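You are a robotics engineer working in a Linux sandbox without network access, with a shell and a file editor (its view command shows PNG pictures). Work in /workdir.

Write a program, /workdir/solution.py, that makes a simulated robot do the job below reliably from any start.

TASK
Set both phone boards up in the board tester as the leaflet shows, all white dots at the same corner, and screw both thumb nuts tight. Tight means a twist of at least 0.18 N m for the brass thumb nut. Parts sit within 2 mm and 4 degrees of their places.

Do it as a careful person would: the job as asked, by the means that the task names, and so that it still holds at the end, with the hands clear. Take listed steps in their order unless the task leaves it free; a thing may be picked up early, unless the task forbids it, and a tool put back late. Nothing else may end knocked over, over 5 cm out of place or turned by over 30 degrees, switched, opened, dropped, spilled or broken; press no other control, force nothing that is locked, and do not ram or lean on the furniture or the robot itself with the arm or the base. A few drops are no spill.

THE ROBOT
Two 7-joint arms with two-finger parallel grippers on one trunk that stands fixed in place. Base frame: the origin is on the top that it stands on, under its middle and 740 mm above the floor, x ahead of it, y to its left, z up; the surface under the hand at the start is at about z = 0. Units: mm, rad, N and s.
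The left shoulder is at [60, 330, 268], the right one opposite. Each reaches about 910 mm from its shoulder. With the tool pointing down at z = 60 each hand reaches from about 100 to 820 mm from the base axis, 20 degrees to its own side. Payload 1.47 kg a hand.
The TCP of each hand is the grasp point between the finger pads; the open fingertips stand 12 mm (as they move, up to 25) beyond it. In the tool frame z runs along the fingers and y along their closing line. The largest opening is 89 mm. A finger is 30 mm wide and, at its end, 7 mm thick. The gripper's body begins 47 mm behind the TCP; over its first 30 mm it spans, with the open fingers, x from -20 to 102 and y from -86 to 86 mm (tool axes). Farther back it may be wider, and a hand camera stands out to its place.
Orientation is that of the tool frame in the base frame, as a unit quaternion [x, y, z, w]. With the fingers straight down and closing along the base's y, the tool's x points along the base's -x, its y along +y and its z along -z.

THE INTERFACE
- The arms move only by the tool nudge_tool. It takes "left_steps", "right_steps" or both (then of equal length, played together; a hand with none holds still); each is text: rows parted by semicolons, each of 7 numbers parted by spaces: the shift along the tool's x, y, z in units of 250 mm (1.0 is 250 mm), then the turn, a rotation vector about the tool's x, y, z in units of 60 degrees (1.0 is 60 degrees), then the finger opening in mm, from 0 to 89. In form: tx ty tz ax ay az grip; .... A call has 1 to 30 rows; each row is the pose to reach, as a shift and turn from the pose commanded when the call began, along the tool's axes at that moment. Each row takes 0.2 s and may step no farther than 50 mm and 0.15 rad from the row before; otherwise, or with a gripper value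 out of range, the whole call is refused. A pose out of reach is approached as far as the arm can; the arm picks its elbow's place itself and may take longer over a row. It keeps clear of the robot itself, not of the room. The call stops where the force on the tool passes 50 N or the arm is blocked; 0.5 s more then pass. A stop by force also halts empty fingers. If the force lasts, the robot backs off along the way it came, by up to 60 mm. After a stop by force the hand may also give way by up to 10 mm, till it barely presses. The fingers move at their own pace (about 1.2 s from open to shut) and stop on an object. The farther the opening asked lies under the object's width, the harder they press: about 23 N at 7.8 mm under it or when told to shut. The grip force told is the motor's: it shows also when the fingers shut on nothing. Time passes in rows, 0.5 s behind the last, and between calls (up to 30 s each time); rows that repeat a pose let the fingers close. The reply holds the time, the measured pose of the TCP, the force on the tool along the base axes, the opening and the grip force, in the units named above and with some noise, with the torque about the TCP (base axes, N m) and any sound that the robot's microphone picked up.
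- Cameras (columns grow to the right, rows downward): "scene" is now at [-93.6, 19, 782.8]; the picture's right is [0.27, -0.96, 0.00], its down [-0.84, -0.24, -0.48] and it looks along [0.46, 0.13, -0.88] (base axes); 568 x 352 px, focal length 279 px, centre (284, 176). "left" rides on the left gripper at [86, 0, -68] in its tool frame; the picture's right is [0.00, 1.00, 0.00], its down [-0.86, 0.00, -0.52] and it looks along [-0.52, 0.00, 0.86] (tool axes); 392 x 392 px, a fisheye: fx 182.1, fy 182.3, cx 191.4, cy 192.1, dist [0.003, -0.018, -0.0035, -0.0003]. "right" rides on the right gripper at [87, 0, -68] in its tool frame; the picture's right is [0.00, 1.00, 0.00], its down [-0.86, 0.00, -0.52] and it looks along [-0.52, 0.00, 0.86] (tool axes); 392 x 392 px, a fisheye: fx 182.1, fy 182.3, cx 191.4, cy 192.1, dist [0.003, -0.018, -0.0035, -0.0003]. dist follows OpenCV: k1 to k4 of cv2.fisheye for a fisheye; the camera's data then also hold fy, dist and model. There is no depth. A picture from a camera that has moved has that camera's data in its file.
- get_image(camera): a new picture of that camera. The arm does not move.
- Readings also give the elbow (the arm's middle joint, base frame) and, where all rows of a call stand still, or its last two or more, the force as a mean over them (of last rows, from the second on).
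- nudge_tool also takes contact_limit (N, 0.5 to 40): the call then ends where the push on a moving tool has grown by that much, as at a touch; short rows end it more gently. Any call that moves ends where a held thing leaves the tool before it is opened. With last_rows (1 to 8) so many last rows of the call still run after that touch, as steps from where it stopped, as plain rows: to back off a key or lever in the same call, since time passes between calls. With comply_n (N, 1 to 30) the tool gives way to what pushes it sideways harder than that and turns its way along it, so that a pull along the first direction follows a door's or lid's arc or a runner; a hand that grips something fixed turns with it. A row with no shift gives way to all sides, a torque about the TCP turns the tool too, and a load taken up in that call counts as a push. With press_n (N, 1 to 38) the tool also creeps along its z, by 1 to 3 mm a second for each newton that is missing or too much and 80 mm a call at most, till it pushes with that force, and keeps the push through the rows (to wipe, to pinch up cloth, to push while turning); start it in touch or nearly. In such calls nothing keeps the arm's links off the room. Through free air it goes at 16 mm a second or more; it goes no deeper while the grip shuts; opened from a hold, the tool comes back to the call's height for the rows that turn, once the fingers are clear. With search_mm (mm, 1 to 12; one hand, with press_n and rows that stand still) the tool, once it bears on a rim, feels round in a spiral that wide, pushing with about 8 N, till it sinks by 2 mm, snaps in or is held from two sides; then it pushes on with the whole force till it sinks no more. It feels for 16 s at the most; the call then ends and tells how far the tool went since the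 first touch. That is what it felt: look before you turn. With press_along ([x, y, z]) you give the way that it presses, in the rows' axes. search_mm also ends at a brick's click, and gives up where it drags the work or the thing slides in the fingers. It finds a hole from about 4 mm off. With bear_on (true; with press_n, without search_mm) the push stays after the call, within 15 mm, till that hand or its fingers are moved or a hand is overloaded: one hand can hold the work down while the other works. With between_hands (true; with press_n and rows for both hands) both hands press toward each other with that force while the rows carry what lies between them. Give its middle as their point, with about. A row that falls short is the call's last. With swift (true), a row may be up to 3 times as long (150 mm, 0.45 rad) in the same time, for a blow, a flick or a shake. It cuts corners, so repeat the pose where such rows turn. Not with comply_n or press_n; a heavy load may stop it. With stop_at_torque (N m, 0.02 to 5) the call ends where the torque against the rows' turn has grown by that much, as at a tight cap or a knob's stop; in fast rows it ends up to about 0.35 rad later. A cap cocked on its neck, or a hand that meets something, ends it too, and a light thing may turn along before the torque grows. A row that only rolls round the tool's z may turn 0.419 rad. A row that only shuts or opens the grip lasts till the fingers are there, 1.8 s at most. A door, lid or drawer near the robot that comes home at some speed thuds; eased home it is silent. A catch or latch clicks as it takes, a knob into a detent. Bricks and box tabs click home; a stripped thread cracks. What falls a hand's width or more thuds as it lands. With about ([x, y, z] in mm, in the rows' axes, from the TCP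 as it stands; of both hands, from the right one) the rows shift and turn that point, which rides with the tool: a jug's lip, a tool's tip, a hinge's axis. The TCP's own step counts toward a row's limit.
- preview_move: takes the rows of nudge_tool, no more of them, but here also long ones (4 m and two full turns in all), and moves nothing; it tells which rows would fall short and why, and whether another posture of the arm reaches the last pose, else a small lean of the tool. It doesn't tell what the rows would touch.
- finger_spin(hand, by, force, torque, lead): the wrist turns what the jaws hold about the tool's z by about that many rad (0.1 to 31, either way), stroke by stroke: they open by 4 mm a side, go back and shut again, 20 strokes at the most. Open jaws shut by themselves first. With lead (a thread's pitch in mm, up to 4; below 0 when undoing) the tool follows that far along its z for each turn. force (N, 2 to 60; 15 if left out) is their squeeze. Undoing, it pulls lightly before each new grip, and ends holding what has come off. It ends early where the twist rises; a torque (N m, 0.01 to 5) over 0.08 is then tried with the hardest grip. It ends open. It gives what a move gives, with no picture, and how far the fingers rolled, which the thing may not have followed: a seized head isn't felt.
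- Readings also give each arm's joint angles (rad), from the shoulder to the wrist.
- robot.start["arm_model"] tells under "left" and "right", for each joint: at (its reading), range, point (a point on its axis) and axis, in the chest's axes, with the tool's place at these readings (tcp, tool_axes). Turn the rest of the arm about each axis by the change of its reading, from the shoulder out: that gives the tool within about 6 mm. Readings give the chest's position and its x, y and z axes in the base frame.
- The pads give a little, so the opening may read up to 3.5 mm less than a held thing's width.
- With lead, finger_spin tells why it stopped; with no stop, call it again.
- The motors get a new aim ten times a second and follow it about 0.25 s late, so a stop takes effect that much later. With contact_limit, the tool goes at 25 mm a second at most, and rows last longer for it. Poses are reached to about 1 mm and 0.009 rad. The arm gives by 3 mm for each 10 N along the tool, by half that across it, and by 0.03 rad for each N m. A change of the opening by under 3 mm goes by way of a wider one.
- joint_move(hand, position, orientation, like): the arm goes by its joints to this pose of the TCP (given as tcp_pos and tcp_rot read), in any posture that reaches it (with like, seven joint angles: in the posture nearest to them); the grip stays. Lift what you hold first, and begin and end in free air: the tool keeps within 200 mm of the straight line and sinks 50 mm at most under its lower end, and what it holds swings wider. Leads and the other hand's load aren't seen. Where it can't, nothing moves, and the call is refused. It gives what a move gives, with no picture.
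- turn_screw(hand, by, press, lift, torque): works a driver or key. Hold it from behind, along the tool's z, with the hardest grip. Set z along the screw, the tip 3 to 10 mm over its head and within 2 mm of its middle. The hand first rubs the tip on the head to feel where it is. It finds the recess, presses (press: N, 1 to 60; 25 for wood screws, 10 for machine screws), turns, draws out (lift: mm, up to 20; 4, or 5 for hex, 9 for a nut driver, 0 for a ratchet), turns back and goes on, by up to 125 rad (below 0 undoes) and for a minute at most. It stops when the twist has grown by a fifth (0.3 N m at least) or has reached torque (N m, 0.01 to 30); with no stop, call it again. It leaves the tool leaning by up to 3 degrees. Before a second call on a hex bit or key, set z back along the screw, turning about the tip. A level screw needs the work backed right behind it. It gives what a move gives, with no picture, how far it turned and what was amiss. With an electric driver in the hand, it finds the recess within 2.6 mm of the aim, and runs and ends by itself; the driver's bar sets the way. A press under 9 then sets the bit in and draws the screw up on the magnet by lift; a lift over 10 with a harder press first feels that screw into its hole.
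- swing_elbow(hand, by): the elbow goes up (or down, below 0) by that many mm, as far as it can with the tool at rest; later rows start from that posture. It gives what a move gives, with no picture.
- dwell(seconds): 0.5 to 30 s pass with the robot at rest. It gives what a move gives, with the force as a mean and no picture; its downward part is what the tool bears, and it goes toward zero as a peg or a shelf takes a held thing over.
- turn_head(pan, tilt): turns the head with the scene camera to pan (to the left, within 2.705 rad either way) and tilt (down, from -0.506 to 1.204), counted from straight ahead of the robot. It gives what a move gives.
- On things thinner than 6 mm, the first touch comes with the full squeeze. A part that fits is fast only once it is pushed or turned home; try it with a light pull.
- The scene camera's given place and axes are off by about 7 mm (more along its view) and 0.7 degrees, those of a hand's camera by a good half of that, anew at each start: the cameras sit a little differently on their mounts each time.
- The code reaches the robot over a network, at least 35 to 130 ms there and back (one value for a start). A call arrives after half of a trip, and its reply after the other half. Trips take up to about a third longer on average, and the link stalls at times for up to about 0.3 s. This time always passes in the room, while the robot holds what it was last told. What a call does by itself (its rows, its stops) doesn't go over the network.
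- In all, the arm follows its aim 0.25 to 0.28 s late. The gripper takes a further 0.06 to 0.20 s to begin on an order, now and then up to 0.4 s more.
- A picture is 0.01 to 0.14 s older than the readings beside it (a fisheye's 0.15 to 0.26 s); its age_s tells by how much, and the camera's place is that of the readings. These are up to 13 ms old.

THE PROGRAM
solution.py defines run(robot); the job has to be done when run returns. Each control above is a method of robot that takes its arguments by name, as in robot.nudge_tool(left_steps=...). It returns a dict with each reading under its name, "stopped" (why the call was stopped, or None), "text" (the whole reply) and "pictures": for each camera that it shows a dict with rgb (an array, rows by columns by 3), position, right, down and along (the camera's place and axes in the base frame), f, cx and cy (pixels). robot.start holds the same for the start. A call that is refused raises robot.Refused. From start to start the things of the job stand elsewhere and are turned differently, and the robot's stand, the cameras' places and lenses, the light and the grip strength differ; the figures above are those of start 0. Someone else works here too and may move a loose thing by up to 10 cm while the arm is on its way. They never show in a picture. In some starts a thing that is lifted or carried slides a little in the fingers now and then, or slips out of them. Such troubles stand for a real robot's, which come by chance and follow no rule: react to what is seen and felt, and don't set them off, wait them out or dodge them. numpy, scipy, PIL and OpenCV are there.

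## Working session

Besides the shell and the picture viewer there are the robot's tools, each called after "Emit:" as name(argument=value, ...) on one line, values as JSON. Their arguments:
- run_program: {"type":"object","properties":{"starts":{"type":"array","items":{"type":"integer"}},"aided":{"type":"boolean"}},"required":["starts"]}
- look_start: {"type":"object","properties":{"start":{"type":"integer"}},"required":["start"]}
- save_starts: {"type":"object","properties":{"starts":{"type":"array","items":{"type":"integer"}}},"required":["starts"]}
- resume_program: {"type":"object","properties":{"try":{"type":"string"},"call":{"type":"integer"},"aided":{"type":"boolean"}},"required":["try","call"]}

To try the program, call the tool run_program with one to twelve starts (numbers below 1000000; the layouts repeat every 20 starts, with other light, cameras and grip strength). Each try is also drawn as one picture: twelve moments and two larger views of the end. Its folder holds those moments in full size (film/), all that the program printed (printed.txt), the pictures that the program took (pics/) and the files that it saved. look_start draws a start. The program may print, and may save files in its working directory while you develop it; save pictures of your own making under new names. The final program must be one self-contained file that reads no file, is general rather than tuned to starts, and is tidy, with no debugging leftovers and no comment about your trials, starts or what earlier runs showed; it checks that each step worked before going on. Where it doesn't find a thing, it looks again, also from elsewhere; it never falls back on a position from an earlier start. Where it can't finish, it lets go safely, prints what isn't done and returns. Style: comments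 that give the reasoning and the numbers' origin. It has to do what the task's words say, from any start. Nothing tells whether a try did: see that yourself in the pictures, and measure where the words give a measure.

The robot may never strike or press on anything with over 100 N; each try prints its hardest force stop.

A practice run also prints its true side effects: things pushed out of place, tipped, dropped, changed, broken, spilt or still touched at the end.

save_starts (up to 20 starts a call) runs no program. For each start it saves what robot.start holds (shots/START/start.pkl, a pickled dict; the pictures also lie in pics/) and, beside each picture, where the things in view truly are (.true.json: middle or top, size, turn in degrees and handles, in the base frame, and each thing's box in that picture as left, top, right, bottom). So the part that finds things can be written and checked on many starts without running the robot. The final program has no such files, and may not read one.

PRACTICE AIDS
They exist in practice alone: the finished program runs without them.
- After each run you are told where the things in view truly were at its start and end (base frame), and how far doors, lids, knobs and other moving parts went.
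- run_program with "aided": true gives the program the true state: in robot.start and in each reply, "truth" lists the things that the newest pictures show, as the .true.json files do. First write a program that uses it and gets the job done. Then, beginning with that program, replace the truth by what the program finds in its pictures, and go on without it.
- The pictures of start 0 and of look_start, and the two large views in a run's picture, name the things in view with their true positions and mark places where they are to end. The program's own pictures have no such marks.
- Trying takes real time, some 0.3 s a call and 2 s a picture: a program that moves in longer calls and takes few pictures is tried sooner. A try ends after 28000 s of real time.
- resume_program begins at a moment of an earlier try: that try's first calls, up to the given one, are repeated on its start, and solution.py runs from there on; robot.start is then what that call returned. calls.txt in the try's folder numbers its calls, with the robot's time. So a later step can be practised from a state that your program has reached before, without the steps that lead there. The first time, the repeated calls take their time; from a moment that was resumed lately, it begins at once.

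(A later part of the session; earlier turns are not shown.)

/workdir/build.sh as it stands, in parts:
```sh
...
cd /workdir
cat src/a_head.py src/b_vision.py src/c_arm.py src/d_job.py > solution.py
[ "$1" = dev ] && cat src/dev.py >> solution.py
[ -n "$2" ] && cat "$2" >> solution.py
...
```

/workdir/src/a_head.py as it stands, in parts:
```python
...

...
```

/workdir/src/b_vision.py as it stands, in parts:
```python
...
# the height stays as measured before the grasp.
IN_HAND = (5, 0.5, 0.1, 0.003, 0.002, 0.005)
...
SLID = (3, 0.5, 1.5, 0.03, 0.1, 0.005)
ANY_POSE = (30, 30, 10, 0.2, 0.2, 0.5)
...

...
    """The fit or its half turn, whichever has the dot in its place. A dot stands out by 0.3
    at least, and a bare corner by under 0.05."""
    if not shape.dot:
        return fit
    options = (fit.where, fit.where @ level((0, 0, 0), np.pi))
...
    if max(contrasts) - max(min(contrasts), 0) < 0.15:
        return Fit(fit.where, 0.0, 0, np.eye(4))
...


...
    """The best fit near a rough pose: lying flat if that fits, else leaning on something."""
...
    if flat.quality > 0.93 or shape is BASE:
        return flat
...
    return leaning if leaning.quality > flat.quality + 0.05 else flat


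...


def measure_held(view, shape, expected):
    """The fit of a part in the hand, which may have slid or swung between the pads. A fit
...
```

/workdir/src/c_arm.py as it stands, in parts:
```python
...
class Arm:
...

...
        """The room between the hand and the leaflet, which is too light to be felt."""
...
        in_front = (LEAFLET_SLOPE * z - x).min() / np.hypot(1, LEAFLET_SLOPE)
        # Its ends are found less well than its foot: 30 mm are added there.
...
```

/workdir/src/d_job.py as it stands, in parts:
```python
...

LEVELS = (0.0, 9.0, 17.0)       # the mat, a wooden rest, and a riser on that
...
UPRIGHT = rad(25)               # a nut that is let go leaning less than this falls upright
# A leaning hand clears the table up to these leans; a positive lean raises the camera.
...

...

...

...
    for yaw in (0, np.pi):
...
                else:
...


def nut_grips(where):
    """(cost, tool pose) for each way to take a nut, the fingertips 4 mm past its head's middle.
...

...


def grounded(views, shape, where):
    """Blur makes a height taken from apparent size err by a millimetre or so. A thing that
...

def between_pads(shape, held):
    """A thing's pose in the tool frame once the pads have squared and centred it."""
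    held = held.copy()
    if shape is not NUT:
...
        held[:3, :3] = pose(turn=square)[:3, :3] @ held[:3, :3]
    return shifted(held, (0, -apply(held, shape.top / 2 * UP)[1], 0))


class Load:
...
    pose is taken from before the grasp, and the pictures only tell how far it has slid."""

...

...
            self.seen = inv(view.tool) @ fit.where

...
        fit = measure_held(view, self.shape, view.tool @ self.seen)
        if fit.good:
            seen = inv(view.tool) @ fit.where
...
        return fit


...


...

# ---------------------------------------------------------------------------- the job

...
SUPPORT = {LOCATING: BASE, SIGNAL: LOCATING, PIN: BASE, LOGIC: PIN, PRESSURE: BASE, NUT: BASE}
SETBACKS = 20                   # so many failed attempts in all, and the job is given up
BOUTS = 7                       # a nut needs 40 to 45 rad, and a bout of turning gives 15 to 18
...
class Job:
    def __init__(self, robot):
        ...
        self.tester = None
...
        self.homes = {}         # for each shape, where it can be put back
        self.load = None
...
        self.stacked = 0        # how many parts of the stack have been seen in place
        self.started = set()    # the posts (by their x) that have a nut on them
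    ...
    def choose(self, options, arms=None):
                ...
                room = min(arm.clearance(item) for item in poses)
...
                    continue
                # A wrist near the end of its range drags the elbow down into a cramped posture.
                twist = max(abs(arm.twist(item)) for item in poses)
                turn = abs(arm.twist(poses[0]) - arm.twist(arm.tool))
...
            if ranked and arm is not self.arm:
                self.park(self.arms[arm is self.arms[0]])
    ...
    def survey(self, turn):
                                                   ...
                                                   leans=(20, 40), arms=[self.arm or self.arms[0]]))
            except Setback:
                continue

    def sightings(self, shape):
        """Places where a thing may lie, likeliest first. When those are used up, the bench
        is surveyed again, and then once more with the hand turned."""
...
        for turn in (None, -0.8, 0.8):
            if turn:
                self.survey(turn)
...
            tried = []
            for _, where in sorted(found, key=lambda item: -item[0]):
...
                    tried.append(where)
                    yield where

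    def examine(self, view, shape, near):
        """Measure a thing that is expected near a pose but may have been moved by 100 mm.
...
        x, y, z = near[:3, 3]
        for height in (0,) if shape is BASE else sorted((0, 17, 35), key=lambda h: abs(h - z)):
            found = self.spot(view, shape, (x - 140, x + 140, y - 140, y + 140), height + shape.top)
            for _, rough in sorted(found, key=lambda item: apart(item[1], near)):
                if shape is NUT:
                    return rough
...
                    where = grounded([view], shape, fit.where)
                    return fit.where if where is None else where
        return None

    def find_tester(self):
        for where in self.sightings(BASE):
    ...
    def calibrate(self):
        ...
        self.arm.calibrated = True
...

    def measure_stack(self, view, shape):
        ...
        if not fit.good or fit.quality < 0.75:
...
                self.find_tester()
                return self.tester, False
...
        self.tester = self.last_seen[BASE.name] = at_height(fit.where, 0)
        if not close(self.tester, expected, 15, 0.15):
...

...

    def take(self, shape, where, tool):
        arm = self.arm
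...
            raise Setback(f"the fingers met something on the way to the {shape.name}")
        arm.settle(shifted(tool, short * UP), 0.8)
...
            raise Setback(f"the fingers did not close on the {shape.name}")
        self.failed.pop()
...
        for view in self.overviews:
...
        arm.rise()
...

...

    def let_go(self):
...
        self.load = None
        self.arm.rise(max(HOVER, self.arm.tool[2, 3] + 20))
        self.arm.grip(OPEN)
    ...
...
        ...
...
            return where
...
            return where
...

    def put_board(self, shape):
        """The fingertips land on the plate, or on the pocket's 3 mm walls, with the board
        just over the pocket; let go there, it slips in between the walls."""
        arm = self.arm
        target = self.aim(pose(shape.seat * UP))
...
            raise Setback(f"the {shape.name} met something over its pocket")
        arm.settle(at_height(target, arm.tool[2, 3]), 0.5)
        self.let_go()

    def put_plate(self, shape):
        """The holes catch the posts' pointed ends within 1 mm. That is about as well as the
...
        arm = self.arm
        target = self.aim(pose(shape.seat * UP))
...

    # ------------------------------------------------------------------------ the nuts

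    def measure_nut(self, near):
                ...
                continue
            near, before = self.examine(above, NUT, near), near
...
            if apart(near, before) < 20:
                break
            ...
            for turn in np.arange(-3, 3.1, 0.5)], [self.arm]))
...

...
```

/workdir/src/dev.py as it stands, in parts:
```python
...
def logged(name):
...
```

```bash
cd /workdir && cat > tmp/ed.py <<'EOF'
def edit(path, pairs):
    s=open(path).read()
    for a,b in pairs:
        assert s.count(a)==1,(path,s.count(a),a)
        s=s.replace(a,b)
    open(path,'w').write(s)
def between(path,a,b):
    s=open(path).read(); i=s.index(a); return s[i:s.index(b,i)]
EOF
python3 - <<'EOF'
exec(open('tmp/ed.py').read())
V='src/b_vision.py'; J='src/d_job.py'; A='src/c_arm.py'
edit(V,[
(between(V,'def turned_to_dot','def measure_held'),'''def turned_to_dot(views, shape, fit, spread):
    """The fit or its half turn, whichever has the dot in its place. A dot stands out by 0.3
    at least, and a bare corner by under 0.05."""
    if not shape.dot:
        return fit
    options = (fit.where, fit.where @ level((0, 0, 0), np.pi))
    contrasts = [dot_contrast(views[0], shape, option) for option in options]
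    if max(contrasts) - max(min(contrasts), 0) < 0.15:
        return Fit(fit.where, 0.0, 0, np.eye(4))
    return fit_edges(views, shape, options[np.argmax(contrasts)], spread, (2, 1.5))


def measure(views, shape, rough):
    """The best fit near a rough pose: lying flat if that fits, else leaning on something."""
    starts = [level(apply(rough, (x, 0, 0)), yaw_of(rough)) for x in (0, -3, 3)]
    flat = turned_to_dot(views, shape, best_fit(views, shape, starts, ANY_HEIGHT), ANY_HEIGHT)
    if flat.quality > 0.93 or shape is BASE:
        return flat
    starts = [flat.where @ pose(turn=(x, y, 0)) for x in (-0.25, 0, 0.25) for y in (-0.2, 0, 0.2)]
    leaning = best_fit(views, shape, [rough, *starts], ANY_POSE)
    leaning = turned_to_dot(views, shape, leaning, ANY_POSE)
    return leaning if leaning.quality > flat.quality + 0.05 else flat


def believable(view, shape, fit):
    """Edges fit by chance here and there, but not with the right colours between them (true
    fits score 0.38 and more, false ones under 0.2), nor at a height where things can lie."""
    return (fit.good and -6 < fit.where[2, 3] < 70 and tilt_of(fit.where) < rad(65)
            and colour_score(view, shape, fit.where) > 0.3)


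'''),
('''IN_HAND = (5, 0.5, 0.1, 0.003, 0.002, 0.005)
''','''IN_HAND = (5, 0.5, 0.1, 0.003, 0.002, 0.005)
JUST_TAKEN = (3, 1, 1, 0.01, 0.005, 0.01)
'''),
])
edit(A,[
('''    def clearance(self, tool, opening=OPEN):
        """The room between the hand and the leaflet, which is too light to be felt."""
        x, y, z = apply(inv(self.leaflet) @ tool, hand_corners(opening)).T
''','''    def clearance(self, tool):
        """The room between the hand and the leaflet, which is too light to be felt."""
        x, y, z = apply(inv(self.leaflet) @ tool, HAND).T
'''),
])
edit('src/a_head.py',[
(open('src/a_head.py').read().split('def hand_corners')[1].join(['def hand_corners','']),
'''# Corners of the gripper's body with its camera, and of the whole open hand.
BODY = np.array([(x, y, z) for x in (-38, 38) for y in (-65, 65) for z in (-47, -250)]
                + [(102, y, z) for y in (-25, 25) for z in (-47, -95)], float)
HAND = np.vstack([BODY, finger_corners(89, 1), finger_corners(89, -1)])
''')])

edit(J,[
('''LEVELS = (0.0, 9.0, 17.0)       # the mat, a wooden rest, and a riser on that
''','''LEVELS = (0.0, 9.0, 17.0)       # the mat, a wooden rest, and a riser on that
DEPTH = 6.0                     # the fingertips go so far under a part; a riser leaves them 8
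PLAY = 10.0                     # the fingers open so much wider than what they are to take
'''),
(between(J,'def grips(shape):','def nut_grips'),'''def grips(shape, face):
    """For each way to hold a part that lies with this face up: its cost, the tool's pose in
    the face's frame, and whether the next step can be done with it.

    A board goes into its pocket held in the middle, where the walls leave a gap. A part that
    is to be passed to the other hand is held near an end. The other grips are for a part that
    lies close beside something, or so near an arm's own foot that the wrist has no room."""
    def grip(yaw, x, lean, width):
        tips = (x, 0, 15 * np.sin(lean) - DEPTH)    # a leaning finger's lower corner counts
        return level((0, 0, 0), yaw) @ grip_pose(tips, 0, lean, width)

    is_board = shape in BOARDS
    for yaw in (0, np.pi):
        for x in (0, -19, 19) if is_board else (0, -22, -44, 22, 44):
            for lean in rad((0, 15, 30, 45)):
                if face is shape:
                    serves = x == lean == 0 if is_board else x <= 0
                else:
                    serves = x != 0 and lean == 0
                yield abs(x) / 8 + 11 * lean, grip(yaw, x, lean, shape.width), serves
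        for x in (0, -8, 8) if is_board else ():
            yield 2 + abs(x) / 8, grip(yaw + np.pi / 2, x, 0, shape.length), False


'''),
('''def grounded(views''','''def span(shape, held):
    """The width that a thing with this pose in the tool frame has between the fingers."""
    return np.ptp(hull(shape, held)[:, 1])


def grounded(views'''),
(between(J,'def between_pads','# ---------------------------------------------------------------------------- the job'),
'''def between_pads(shape, held):
    """A thing's pose in the tool frame once the pads have squared and centred it."""
    held = held.copy()
    if shape is not NUT:
        across = held[:3, np.argmax(np.abs(held[1, :2]))]
        square = turn_between(across, np.array([0, np.sign(across[1]), 0]))
        held[:3, :3] = pose(turn=square)[:3, :3] @ held[:3, :3]
    return shifted(held, (0, -apply(held, shape.top / 2 * UP)[1], 0))


class Load:
    """What a hand holds. The camera shows a held thing up to 3 mm from where it is, so its
    pose is taken from before the grasp, and the pictures only tell how far it has slid."""

    def __init__(self, shape, held):
        self.shape = shape
        self.held = between_pads(shape, held)   # its pose in the tool frame
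        self.seen = self.held                   # the same as the last picture showed it
        self.width = span(shape, self.held)

    def note(self, view):
        """Take note of how it looks when it has just been taken."""
        starts = [view.tool @ shifted(self.held, (x, 0, 0)) for x in (0, -2, 2)]
        fit = best_fit([view], self.shape, starts, JUST_TAKEN)
        if fit.good and close(view.tool @ self.held, fit.where, 5, 0.1):
            self.seen = inv(view.tool) @ fit.where

    def follow(self, view):
        """Follow a slide between the pads; returns the fit."""
        fit = measure_held(view, self.shape, view.tool @ self.seen)
        if fit.good:
            seen = inv(view.tool) @ fit.where
            self.held, self.seen = seen @ inv(self.seen) @ self.held, seen
        return fit


def fingertips(tool, width):
    """Where the two open fingers' ends are at this pose."""
    return apply(tool, [(0, side * (width + PLAY + 7) / 2, fingertip(width)) for side in (1, -1)])


def clutter(view, tool, width):
    """The share of the ground under the open fingers that shows neither mat nor wood."""
    ends = np.array([(x, y, 0) for x in (-14, 0, 14) for y in (-3.5, 0, 3.5)]) @ tool[:3, :3].T
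    colours = view.colours(view.project(fingertips(tool, width)[:, None] + ends + DEPTH * UP))
    return np.mean(np.maximum(likeness(colours, "mat"), likeness(colours, "wood")) < 0.4)


def meeting(arm):
    """Where a hand holds a part out to the other: level, the camera on top, over the middle
    of the bench and so high that a plate hanging from it passes over the posts."""
    return tool_pose((330, 0, 190), -arm.sign * np.pi / 2, (0, np.pi / 2, 0))


'''),
('SETBACKS = 14 ','SETBACKS = 20 '),
('''        self.last_seen = {}     # for each shape, where to look first
        self.homes = {}         # for each shape, where it can be put back
        self.load = None
        self.failed = []        # tool poses at which a grasp came to nothing
''','''        self.close_ups = []     # the views of what is being handled
        self.last_seen = {}     # for each thing's name, where to look first
        self.homes = {}         # for each shape, where it can be put back
        self.load = None
        self.failed = []        # where the fingertips were when a grasp came to nothing
        self.shaken = False     # whether something may have knocked the topmost board askew
'''),
('''                if room < 6 or max(norm(item[:2, 3] - arm.shoulder) for item in poses) > REACH:
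                    continue
''','''                if room < 6 or any(norm(item[:2, 3] - arm.shoulder) > REACH
                                   or apply(item, BODY)[:, 2].min() < 5 for item in poses):
                    continue
'''),
('''                failures = sum(close(poses[0], item, 8, 0.2) for item in self.failed)
                ranked.append((cost + max(30 - room, 0) / 4 + 3 * max(twist - 1.9, 0) + turn / 4
                               + 5 * failures, poses))
''','''                cost += max(30 - room, 0) / 4 + 3 * max(twist - 1.9, 0) + turn / 4
                ranked.append((cost, poses))
'''),
(between(J,'    def sightings','    def find_tester'),'''    def sightings(self, shape):
        """Places where a thing may lie, likeliest first. When those are used up, the bench
        is surveyed again, and then once more with the hand turned."""
        if shape.name in self.last_seen:
            yield self.last_seen[shape.name]
        faces = [shape]
        for turn in (None, -0.8, 0.8):
            if turn:
                self.survey(turn)
                faces = [shape, UNDERSIDE[shape]] if shape in BOARDS else faces
            found = [item for view in self.overviews for face in faces
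                     for item in self.spot(view, face, BENCH, 20 if face is shape else 5)]
            tried = []
            for _, where in sorted(found, key=lambda item: -item[0]):
                if len(tried) <= len(faces) and all(apart(where, other) > 50 for other in tried):
                    tried.append(where)
                    yield where

    def examine(self, view, shape, near):
        """Measure a thing that is expected near a pose but may have been moved by 100 mm.
        It lies on the mat, on its rest or on the tester. Returns its pose, or None."""
        x, y, z = near[:3, 3]
        for height in (0,) if shape is BASE else sorted((0, 17, 35), key=lambda h: abs(h - z)):
            found = self.spot(view, shape, (x - 140, x + 140, y - 140, y + 140), height + shape.top)
            for _, rough in sorted(found, key=lambda item: apart(item[1], near)):
                if shape is NUT:
                    return rough
                fit = measure([view], shape, rough)
                if believable(view, shape, fit):
                    where = grounded([view], shape, fit.where)
                    return fit.where if where is None else where
        return None

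'''),
('''                self.tester = self.last_seen[BASE] = at_height(self.examine(view, BASE, where), 0)
                return view
            except Setback:
                continue
''','''            except Setback:
                continue
            where = self.examine(view, BASE, where)
            if where is not None:
                self.tester = self.last_seen[BASE.name] = at_height(where, 0)
                return view
'''),
('self.tester = self.last_seen[BASE] = fit.where','self.tester = self.last_seen[BASE.name] = fit.where'),
('''            try:
                fit = fit_edges([view], BASE, self.examine(view, BASE, expected), ANY_HEIGHT)
            except Setback:
                self.find_tester()
                return self.tester, False
        self.tester = self.last_seen[BASE] = at''','''            where = self.examine(view, BASE, expected)
            if where is None:
                self.find_tester()
                return self.tester, False
            fit = fit_edges([view], BASE, where, ANY_HEIGHT)
        self.tester = self.last_seen[BASE.name] = at'''),
('''            for _, grip in grips(SIGNAL):
                tool = self.tester @ pose(shape.seat * UP) @ grip
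''','''            for yaw in (0, np.pi):
                tool = self.tester @ tool_pose((0, 0, HOVER - 25), yaw)
'''),
(between(J,'    def take(self','    # ------------------------------------------------------------------------ the nuts'),
'''    def doubt(self, view, tool, width):
        """A cost for fingers that would come down on something, or where they failed before."""
        tips = fingertips(tool, width)
        failures = sum(norm(tips[:, None] - item, axis=2).min(1).max() < 12 for item in self.failed)
        return 30 * clutter(view, tool, width) + 10 * failures

    def take(self, shape, where, tool):
        arm = self.arm
        width = span(shape, inv(tool) @ where)
        arm.grip(width + PLAY)
        arm.approach(shifted(tool, 15 * UP))
        self.failed.append(fingertips(tool, width))
        # The fingertips reach farther as they close, and would then press on the ground and
        # drag it along. So they feel for it that much deeper first, and keep just 0.7 mm of
        # it (2 N), to be sure of a board's thin edge.
        lowest = shifted(tool, (fingertip(arm.opening) - fingertip(width)) * UP)
        short = max(arm.tool[2, 3] - lowest[2, 3] - 0.7, 0) if arm.feel(lowest) else 0
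        if short > (6 if shape is NUT else DEPTH + max(shape.top - 3, 2)):
            raise Setback(f"the fingers met something on the way to the {shape.name}")
        arm.settle(shifted(tool, short * UP), 0.8)
        arm.grip(width - 8)
        if not arm.holds(width):
            raise Setback(f"the fingers did not close on the {shape.name}")
        self.failed.pop()
        self.load = Load(shape, inv(arm.tool) @ where)
        self.load.note(arm.look())
        for view in self.overviews:
            view.hide(hull(shape, where, 12))
        arm.rise()
        self.check_hold()

    def check_hold(self):
        if not self.arm.holds(self.load.width):
            raise Setback(f"the {self.load.shape.name} slipped out of the fingers")

    def let_go(self):
        self.last_seen[self.load.shape.name] = self.arm.tool @ self.load.held
        self.arm.grip(self.load.width + PLAY)
        self.load = None
        self.arm.rise(max(HOVER, self.arm.tool[2, 3] + 20))
        self.arm.grip(OPEN)

    def aim(self, place):
        """Carry the held thing to the tester and measure both. The tester is seen just as the
        thing was before the grasp, so the camera's errors mostly cancel. Returns the tool
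        pose that sets the thing at this place."""
        arm, load, shape = self.arm, self.load, self.load.shape
        for _ in range(3):
            target = self.tester @ place @ inv(load.held)
            arm.travel(viewpoint(arm, target, self.tester, SUPPORT[shape]))
            view = arm.look()
            self.check_hold()
            fit = load.follow(view)
            if not fit.good:
                raise Setback(f"the {shape.name} is not in the hand as it should be")
            view.hide(hull(shape, fit.where))
            stack, steady = self.measure_stack(view, shape)
            if steady:
                target = stack @ place @ inv(load.held)
                arm.move(line(arm.tool, at_height(target, arm.tool[2, 3])))
                return target
        raise Setback("the tester does not keep its place")

    def free_spots(self, size):
        """(cost, place) for a few patches of bare mat, of about this radius, near the hand."""
        bare = False
        for view in self.overviews + self.close_ups:
            places, image, seen = view.plan(BENCH, 0, 4.0)
            bare = bare | (seen & (likeness(image, "mat") > 0.3))
        bare = cv2.medianBlur((bare & self.allowed(places)).astype(np.uint8), 3)
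        room = cv2.distanceTransform(np.pad(bare, 1), cv2.DIST_L2, 3)[1:-1, 1:-1] * 4.0

        def within(point, distance):
            return np.maximum(distance - norm(places[..., :2] - point, axis=2), 0)

        # The hand reaches about 130 mm sideways at the height of the posts and the leaflet,
        # and its wrist is cramped within 280 mm of the trunk or of a shoulder.
        cramped = [within(point, 280) for point in ((0, 0), *(arm.shoulder for arm in self.arms))]
        cost = (np.maximum(size + 35 - room, 0) + norm(places - self.arm.tool[:3, 3], axis=2) / 25
                + (within(self.tester[:2, 3], 200) + sum(cramped)
                   + np.maximum(apply(inv(self.leaflet), places)[..., 0] + 130, 0)) / 3)
        cost[(room < size + 5) | (within(self.arm.shoulder, REACH - 60) == 0)] = np.inf
        cost += 20 * (within(self.arms[0].shoulder, REACH - 60) == 0)   # it does most of the work
        for _ in range(3):
            cell = np.unravel_index(np.argmin(cost), cost.shape)
            if np.isfinite(cost[cell]):
                yield cost[cell], places[cell]
            cost[norm(places - places[cell], axis=2) < 80] = np.inf

    def put_back(self):
        """Set the load down where it came from or, failing that, on the bare mat and as nearly
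        upright as the hand can lean."""
        arm, load, held = self.arm, self.load, self.load.held
        needed = np.arctan2(held[0, 2], -held[2, 2])
        options = []
        if load.shape in self.homes:
            options += [(-100, [self.homes[load.shape] @ level((0, 0, 0), yaw) @ inv(held)])
                        for yaw in (0, np.pi)]
        for cost, place in self.free_spots(load.shape.length / 2):
            for lean in np.clip(needed, *SETTING_LEANS) * np.array([1, 0.75, 0.5, 0]):
                for yaw in rad(np.arange(0, 360, 20)):
                    tool = tool_pose((0, 0, 0), yaw, (0, lean, 0))
                    corners = hull(load.shape, tool @ held)
                    lowest = min(apply(tool, finger_corners(load.width, 1))[:, 2].min(),
                                 corners[:, 2].min())
                    options.append((cost / 4 + 15 * abs(needed - lean),
                                    [shifted(tool, place - (*corners.mean(0)[:2], lowest))]))
        tool, = self.choose(lambda _: options, [arm])
        arm.travel(at_height(tool, max(HOVER, tool[2, 3])))
        arm.approach(shifted(tool, 12 * UP), 3)
        self.check_hold()
        arm.feel(shifted(tool, -4 * UP))
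        self.let_go()

    def hand_over(self, shape):
        """Turn a part that lay upside down over: the other hand takes it from its other side,
        with 8 mm between its fingers and those that hold it."""
        giver, load = self.arm, self.load
        taker = self.arms[giver is self.arms[0]]
        giver.rise(meeting(giver)[2, 3])
        giver.travel(meeting(giver))
        self.check_hold()
        underside = giver.tool @ load.held @ pose(load.shape.top * UP) @ FLIP
        x, _, z = apply(inv(giver.tool), underside[:3, 3])
        tool = giver.tool @ pose((38 * np.sign(x), 0, z - DEPTH + fingertip(load.width))) @ FLIP
        try:
            taker.grip(load.width + PLAY)
            taker.travel(tool @ pose(-80 * UP))
            taker.move(line(taker.tool, tool @ pose(-20 * UP), stride=15))
            if not taker.feel(tool):
                taker.settle(tool, 1)
                taker.grip(load.width - 8)
            if not taker.holds(load.width):
                raise Setback(f"the other hand did not get hold of the {shape.name}")
            self.arm, self.load = taker, Load(shape, inv(taker.tool) @ underside)
        finally:
            empty = taker if self.arm is giver else giver
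            empty.grip(load.width + PLAY)
            empty.play(line(empty.tool, empty.tool @ pose(-80 * UP), stride=15))
            empty.grip(OPEN)
            self.park(empty)

    def recover(self):
        """Empty the hand and bring it up, whatever went wrong. What has dropped is looked for
        under the hand."""
        arm, load = self.arm, self.load
        if load and not arm.holds(load.width):
            self.last_seen[load.shape.name] = level((*arm.tool[:2, 3], 0), yaw_of(arm.tool))
            self.load, self.shaken = None, True
        if self.load:
            arm.rise()
            arm.travel(tool_pose(arm.tool[:3, 3], yaw_and_lean(arm.tool)[0]))
            self.put_back()
        elif arm:
            arm.grip(arm.gap + 12)
            arm.rise()
            arm.grip(OPEN)

    # ------------------------------------------------------------------------ the stack

    def close_in(self, shape):
        """Find a part and hover over it. Returns the face that is up, its pose, the grip to
        take it with, and whether that serves for the next step."""
        def options(arm):
            for cost, grip, serves in grips(shape, face):
                take, put = where @ grip, self.tester @ pose(shape.seat * UP) @ grip
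                poses = [take, viewpoint(arm, take, where, face)]
                if view:
                    cost += self.doubt(view, take, span(face, inv(grip)))
                yield cost + 15, poses
                if serves and face is shape:
                    yield cost, poses + [put, viewpoint(arm, put, self.tester, SUPPORT[shape])]
                elif serves:
                    yield cost, poses + [meeting(arm)]

        for where in self.sightings(shape):
            face, view = shape, None
            try:
                for _ in range(6):
                    take, station, *onward = self.choose(options)
                    if not self.arm.calibrated:
                        self.calibrate()
                        view = None
                    elif view and close(self.arm.tool, station, 25, 0.25):
                        grip = inv(where) @ take
                        return face, self.second_look(view, face, where, take), grip, bool(onward)
                    else:
                        self.arm.travel(station)
                        view = self.arm.look()
                        face, where = self.examine_part(view, shape, where)
            except Setback:
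                continue
        raise Unfinished(f"the {shape.name} was not found within reach")

    def examine_part(self, view, shape, near):
        for face in (shape, UNDERSIDE[shape]):
            where = self.examine(view, face, near)
            if where is not None:
                self.close_ups = [view]
                self.last_seen[shape.name] = where
                return face, where
        raise Setback(f"the {shape.name} is not where it was seen")

    def second_look(self, view, face, where, tool):
        """One view may be 5 mm and 15 degrees out for a part that lies on no known level."""
        if grounded([view], face, where) is not None:
            return where
        self.arm.move(line(self.arm.tool, at_height(tool, self.arm.tool[2, 3])))
        views = [view, self.arm.look()]
        fit = measure(views, face, where)
        if not believable(view, face, fit):
            return where
        flat = grounded(views, face, fit.where)
        return fit.where if flat is None else flat

    def put_board(self, shape):
        """The fingertips land on the plate, or on the pocket's 3 mm walls, with the board
        just over the pocket; let go there, it slips in between the walls."""
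        arm = self.arm
        target = self.aim(pose(shape.seat * UP))
        landing = at_height(target, max(target[2, 3], shape.seat + fingertip(shape.width)))
        arm.approach(shifted(landing, 6.5 * UP))
        arm.feel(shifted(landing, -1 * UP))
        if arm.tool[2, 3] > landing[2, 3] + 5:
            raise Setback(f"the {shape.name} met something over its pocket")
        arm.settle(at_height(target, arm.tool[2, 3]), 0.5)
        self.let_go()

    def put_plate(self, shape):
        """The holes catch the posts' pointed ends within 1 mm. That is about as well as the
        arm can be aimed, so a plate that lands on the ends (17 mm and more over its seat) is
        felt home. The fingertips land before it does, and it slides down the rest of the way."""
        arm = self.arm
        target = self.aim(pose(shape.seat * UP))
        arm.approach(shifted(target, (POST_TOP + 2 - shape.seat) * UP))
        for _ in range(3):
            arm.feel(at_height(arm.tool, target[2, 3] - 3))
            self.check_hold()
            if arm.tool[2, 3] < target[2, 3] + DEPTH + 5:
                return self.let_go()
            arm.search()
        raise Setback(f"the {shape.name} does not go onto the posts")

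    def sits(self, shape):
        """Tell whether a part lies in its place; coax a board that lies just beside it."""
        for _ in range(4):
            view, stack = self.inspect(shape)
            seat = stack @ pose(shape.seat * UP)
            fit = fit_edges([view], shape, seat, FLAT if shape in BOARDS else ANY_HEIGHT)
            near = (believable(view, shape, fit) and abs(fit.where[2, 3] - seat[2, 3]) < 4
                    and close(at_height(fit.where, seat[2, 3]), seat, 2, rad(2.5)))
            if shape not in BOARDS:     # the posts leave a plate no other place so near
                return near and dot_contrast(view, shape, fit.where) > 0.08
            where = fit.where if near else self.examine(view, shape, seat)
            if where is None or apart(where, seat) > 25 or abs(yaw_of(inv(seat) @ where)) > rad(20):
                return False
            if self.press_home(shape, where, seat):
                return True
        return False

    def press_home(self, shape, where, seat):
        """Touch a board with the shut fingertips and tell whether it lies in its pocket; on a
        wall it stands 2.5 mm higher. From there it is slid on, as the fingertips grip it better
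        than the plate does. They go 1 mm farther than needed, for the far wall stops it."""
        arm = self.arm
        turn = np.pi * (where[:3, 0] @ arm.tool[:3, 0] < 0)
        start, end = (grip_pose((*item[:2, 3], shape.seat + CHIP_TOP), yaw_of(item) + turn, 0, 0)
                      for item in (where, seat))
        arm.grip(4)
        arm.move(line(arm.tool, at_height(start, arm.tool[2, 3])))
        arm.approach(shifted(start, 9 * UP), 3)
        touched = arm.feel(shifted(start, -3 * UP))
        home = touched and abs(arm.tool[2, 3] - start[2, 3]) < 1.3
        if touched and not home:
            way = (end[:3, 3] - start[:3, 3]) / (apart(end, start) + 1e-6)
            end = at_height(shifted(end, way), arm.tool[2, 3])
            arm.play([arm.tool] * 3 + line(arm.tool, end, stride=0.5) + [end], press_n=3)
        arm.rise()
        arm.grip(OPEN)
        return home

    def stack_next(self):
        shape = STACK[self.stacked]
        face, where, grip, serves = self.close_in(shape)
        on_tester = apart(where, self.tester) < 60 and where[2, 3] > BASE_TOP - 5
        if on_tester and face is shape:
            if self.sits(shape):
                self.stacked += 1
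                return
            face, where, grip, serves = self.close_in(shape)
        # A plate that has dropped, or stands off its seat, may have a board askew under it.
        covers_board = shape in (PIN, PRESSURE)
        shaken, self.shaken = self.shaken, on_tester
        if covers_board and shaken and not on_tester:
            self.stacked -= 1
            return
        if face is shape and serves and not on_tester:
            self.homes.setdefault(shape, where)
        elif shape in self.homes and apart(where, self.homes[shape]) < 20:
            del self.homes[shape]       # putting it back there would be no help
        self.take(face, where, where @ grip)
        if not serves or (covers_board and on_tester):
            raise Setback(f"the {shape.name} has to be set down and taken anew")
        if face is not shape:
            self.hand_over(shape)
            raise Setback(f"the {shape.name} lay upside down")
        if shape in BOARDS:
            self.put_board(shape)
        else:
            self.put_plate(shape)
        if not self.sits(shape):
            raise Setback(f"the {shape.name} is not in its place")
        self.stacked, self.shaken = self.stacked + 1, False

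'''),
('''            near, before = self.examine(above, NUT, near), near
''','''            near, before = self.examine(above, NUT, near), near
            if near is None:
                raise Setback("the thumb nut is not where it was seen")
'''),
('''        views = [above, self.arm.look()]
''','''        views = self.close_ups = [above, self.arm.look()]
'''),
('''            return flat, views
''','''            return flat
'''),
(between(J,'        return where, views\n','    def over_post'),'''        return where

    def fetch_nut(self):
        """Take a loose nut. Returns False if it had tipped over and has been stood up."""
        for near in self.sightings(NUT):
            try:
                where = self.measure_nut(near)
                tool, = self.choose(lambda arm: [
                    (cost + self.doubt(self.close_ups[0], tool, NUT.width) / 3, [tool])
                    for cost, tool in nut_grips(where)], [self.arm])
                break
            except Setback:
                continue
        else:
            raise Unfinished("no loose thumb nut was found within reach")
        upright = tilt_of(where) < UPRIGHT
        self.homes.pop(NUT, None)
        if upright:
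            where = self.homes[NUT] = level(where[:3, 3], yaw_of(tool))
        self.last_seen[NUT.name] = where
        self.arm.travel(at_height(tool, HOVER - 10))
        self.take(NUT, where, tool)
        if not upright:
            self.put_back()
        return upright

'''),
('del self.last_seen[NUT]','del self.last_seen[NUT.name]'),
('''            if not arm.holds(NUT.width):
                break
            if (arm''','''            self.check_hold()
            if (arm'''),
])
d=open('src/dev.py').read()
d=d.replace(between('src/dev.py','_see = Load.see','_inspect = Job.inspect'),'''def _wrap_load(name):
    f = getattr(Load, name)
    def g(self, view):
        r = f(self, view); T = view.tool @ self.held
        log('  ', name, 'held says', desc(T), 'bias', (self.seen[:3, 3] - self.held[:3, 3]), truth_of(self.shape, T)); return r
    setattr(Load, name, g)
_wrap_load('note'); _wrap_load('follow')
''')
d=d.replace("('survey', 'calibrate', 'take', 'set_down', 'recover', 'coax', 'sits', 'right_nut', 'free_spot', 'fetch_nut'","('survey', 'calibrate', 'take', 'put_back', 'hand_over', 'second_look', 'recover', 'press_home', 'sits', 'fetch_nut'")
d=d.replace("('free_spot', 'sits', 'fetch_nut')","('press_home', 'sits', 'fetch_nut')")
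d=d.replace("not isinstance(x, (View, list))","not isinstance(x, (View, list, Arm))")
d=d.replace("log('  ', name, sh.name, desc(r.where), 'q","log('  ', name, sh.name + ('(u)' if sh in UNDERSIDE.values() else ''), desc(r.where), 'q")
d=d.replace("print('\\n' * 3 + '.' * 2400)","print(('.' + ' ' * 99) * 25)")
open('src/dev.py','w').write(d)
EOF
sed -i 's/>> (coax|survey|right_nut|set_down|calibrate)/>> (survey|put_back|hand_over|calibrate|second_look)|<< press_home/' tmp/sum.sh
./build.sh; python3 -m pyflakes solution.py 2>&1 | head; awk 'length>100' solution.py; tail -12 src/a_head.py; grep -n "hand_corners\|set_down\|right_nut\|free_spot(" solution.py
```

```text
built
python3.13: No module named pyflakes

def finger_corners(opening, side):
    """Corners, in the tool frame, of a hull round one finger and its links."""
    tip, pad = fingertip(opening), opening / 2
    section = [(pad, tip), (pad + 8, tip), (pad + 14, tip - 35), (pad + 42, -47), (pad, -47)]
    return np.array([(x, side * y, z) for x in (-15, 15) for y, z in section])


# Corners of the gripper's body with its camera, and of the whole open hand.
BODY = np.array([(x, y, z) for x in (-38, 38) for y in (-65, 65) for z in (-47, -250)]
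                + [(102, y, z) for y in (-25, 25) for z in (-47, -95)], float)
HAND = np.vstack([BODY, finger_corners(89, 1), finger_corners(89, -1)])
```

```bash
cd /workdir && python3 - <<'EOF'
exec(open('tmp/ed.py').read())
V='src/b_vision.py'; J='src/d_job.py'
edit(V,[('-6 < fit.where[2, 3] < 70','-15 < fit.where[2, 3] < 70')])
edit(J,[
('''            arm.travel(tool_pose(arm.tool[:3, 3], yaw_and_lean(arm.tool)[0]))
            self.put_back()''','''            self.put_back()'''),
('''            self.park(empty)
''','''            self.park(empty)
            self.arm.travel(tool_pose(self.arm.tool[:3, 3], yaw_and_lean(self.arm.tool)[0]))
'''),
('''        underside = giver.tool @ load.held @ pose(load.shape.top * UP) @ FLIP
        x, _, z = apply(inv(giver.tool), underside[:3, 3])
''','''        part = giver.tool @ load.held @ pose(load.shape.top * UP) @ FLIP
        x, _, z = apply(inv(giver.tool), part[:3, 3])
'''),
('inv(taker.tool) @ underside','inv(taker.tool) @ part'),
('''    colours = view.colours(view.project(fingertips(tool, width)[:, None] + ends + DEPTH * UP))
    return np.mean(np.maximum(likeness(colours, "mat"), likeness(colours, "wood")) < 0.4)
''','''    pixels = view.project(fingertips(tool, width)[:, None] + ends + DEPTH * UP)
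    ground = np.maximum(*(likeness(view.colours(pixels), name) for name in ("mat", "wood")))
    return np.mean((ground < 0.4) & view.shows(pixels))
'''),
('''                tool = self.tester @ tool_pose((0, 0, HOVER - 25), yaw)
                yield 0, [viewpoint(arm, tool, self.tester, BASE)]

        for _ in range(3):
            self.arm.travel(*self.choose(options, [self.arm]))
''','''                touch = self.tester @ grip_pose(shape.seat * UP, yaw, 0, 0)
                yield 0, [viewpoint(arm, touch, self.tester, BASE), touch]

        for _ in range(3):
            self.arm.travel(self.choose(options, [self.arm])[0])
'''),
('''        elif shape in self.homes and apart(where, self.homes[shape]) < 20:
''','''        elif not serves and shape in self.homes and apart(where, self.homes[shape]) < 20:
'''),
])
EOF
cat > tmp/e7.py <<'EOF'
def experiment(robot):
    # stack only; some parts are first laid upside down on the mat
    job = Job(robot)
    x = [t for t in robot.start['truth'] if 'tester base' in t['name']][0]['centre'][0]
    todo = [SIGNAL, PIN] if int(x) % 2 else [LOCATING, LOGIC]
    step = job.step
    def short():
        if job.stacked == len(STACK) or not todo and job.stacked == (3 if int(x) % 2 else 4): job.to_tighten = []
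        elif job.arm and job.arm.calibrated and STACK[job.stacked] in todo:
            sh = STACK[job.stacked]; todo.remove(sh); log('=== FLIPPING', sh.name)
            face, where, grip, _ = job.close_in(sh); job.homes[sh] = where
            job.take(UNDERSIDE[sh], where, where @ grip @ pose((-19, 0, 0)))
            job.hand_over(UNDERSIDE[sh]); job.put_back(); log('=== FLIPPED')
        else: step()
    job.step = short
    try: job.work(); print('Both boards (stack only)')
    except Unfinished as reason: print('Not finished', reason)
    finally: job.stand_clear()
EOF
./build.sh dev tmp/e7.py
```

```text
built
```

Emit:
run_program(starts=[0,3], aided=true)

```text
start 0: the program ran to its end; ended at 667 s after 646 calls; force stops 4, the hardest at 64 N; side effects: none; picture: runs/018_start0/film.png
truly, at the start (base frame, mm): tester base middle [256.0, 22.0, 29.0], turned 85.0 degrees; locating plate middle [370.0, 289.0, 22.0], turned -103.0 degrees; signal board middle [489.0, -83.0, 19.0], turned -101.0 degrees; pin plate middle [453.0, 270.0, 22.0], turned -103.0 degrees; logic board middle [418.0, -69.0, 19.0], turned -101.0 degrees; pressure plate middle [287.0, 308.0, 21.0], turned -103.0 degrees; brass thumb nut middle [241.0, -213.0, 8.0], turned -54.0 degrees; brass thumb nut middle [493.0, -173.0, 17.0], turned -91.0 degrees; board rest middle [448.0, -103.0, 9.0], turned -101.0 degrees; plate rest middle [370.0, 289.0, 9.0], turned -103.0 degrees; board tester leaflet middle [659.0, 14.0, 133.0], turned -88.0 degrees
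truly, at the end (base frame, mm): tester base middle [255.0, 22.0, 29.0], turned 86.0 degrees; locating plate middle [255.0, 23.0, 25.0], turned 85.0 degrees; pin plate middle [255.0, 23.0, 34.0], turned 85.0 degrees; logic board middle [255.0, 23.0, 37.0], turned 85.0 degrees; pressure plate middle [287.0, 308.0, 21.0], turned -103.0 degrees; brass thumb nut middle [241.0, -213.0, 8.0], turned -54.0 degrees; brass thumb nut middle [493.0, -173.0, 17.0], turned -91.0 degrees; board rest middle [448.0, -103.0, 9.0], turned -101.0 degrees; plate rest middle [370.0, 289.0, 9.0], turned -103.0 degrees; board tester leaflet middle [659.0, 14.0, 133.0], turned -88.0 degrees
                                                                                                   .                                                                                                   .                                                                                                   .                                                                                                   .                                                                                                   .                                                                                                   .                                                                                                   .                                                                                                   .                                                                                                   .                                                                                                   .                                                                                                   .                                                                                                   .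                                                                                                   .                                                                                                   .                                                                                                   .                                                                                                   .                                                                                                   .                                                                                                   .                                                                                                   .                                                                                                   .                                                                                                   .                                                                                                   .                                                                                                   .                                                                                                   .

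start 3: the program ran to its end; ended at 792 s after 692 calls; force stops 0; side effects: none; picture: runs/018_start3/film.png
truly, at the start (base frame, mm): tester base middle [267.0, 104.0, 29.0], turned -160.0 degrees; locating plate middle [347.0, 304.0, 22.0], turned -106.0 degrees; signal board middle [359.0, -56.0, 19.0], turned -82.0 degrees; pin plate middle [429.0, 281.0, 22.0], turned -106.0 degrees; logic board middle [288.0, -66.0, 19.0], turned -82.0 degrees; pressure plate middle [265.0, 327.0, 21.0], turned -106.0 degrees; brass thumb nut middle [340.0, -150.0, 17.0], turned -162.0 degrees; brass thumb nut middle [493.0, -182.0, 8.0], turned 103.0 degrees; board rest middle [328.0, -89.0, 9.0], turned -82.0 degrees; board tester leaflet middle [633.0, 71.0, 133.0], turned -93.0 degrees; plate rest middle [347.0, 304.0, 9.0], turned -106.0 degrees
truly, at the end (base frame, mm): tester base middle [264.0, 106.0, 29.0], turned -158.0 degrees; locating plate middle [264.0, 106.0, 25.0], turned -158.0 degrees; pin plate middle [264.0, 106.0, 34.0], turned -158.0 degrees; logic board middle [284.0, -67.0, 19.0], turned -82.0 degrees; pressure plate middle [265.0, 327.0, 21.0], turned -106.0 degrees; brass thumb nut middle [336.0, -150.0, 17.0], turned -161.0 degrees; brass thumb nut middle [493.0, -182.0, 8.0], turned 103.0 degrees; board rest middle [323.0, -89.0, 9.0], turned -82.0 degrees; plate rest middle [347.0, 304.0, 9.0], turned -106.0 degrees; board tester leaflet middle [633.0, 71.0, 133.0], turned -93.0 degrees
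                                                                                                   .                                                                                                   .                                                                                                   .                                                                                                   .                                                                                                   .                                                                                                   .                                                                                                   .                                                                                                   .                                                                                                   .                                                                                                   .                                                                                                   .                                                                                                   .                                                                                                   .                                                                                                   .                                                                                                   .                                                                                                   .                                                                                                   .                                                                                                   .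                                                                                                   .                                                                                                   .                                                                                                   .                                                                                                   .                                                                                                   .                                                                                                   .
```

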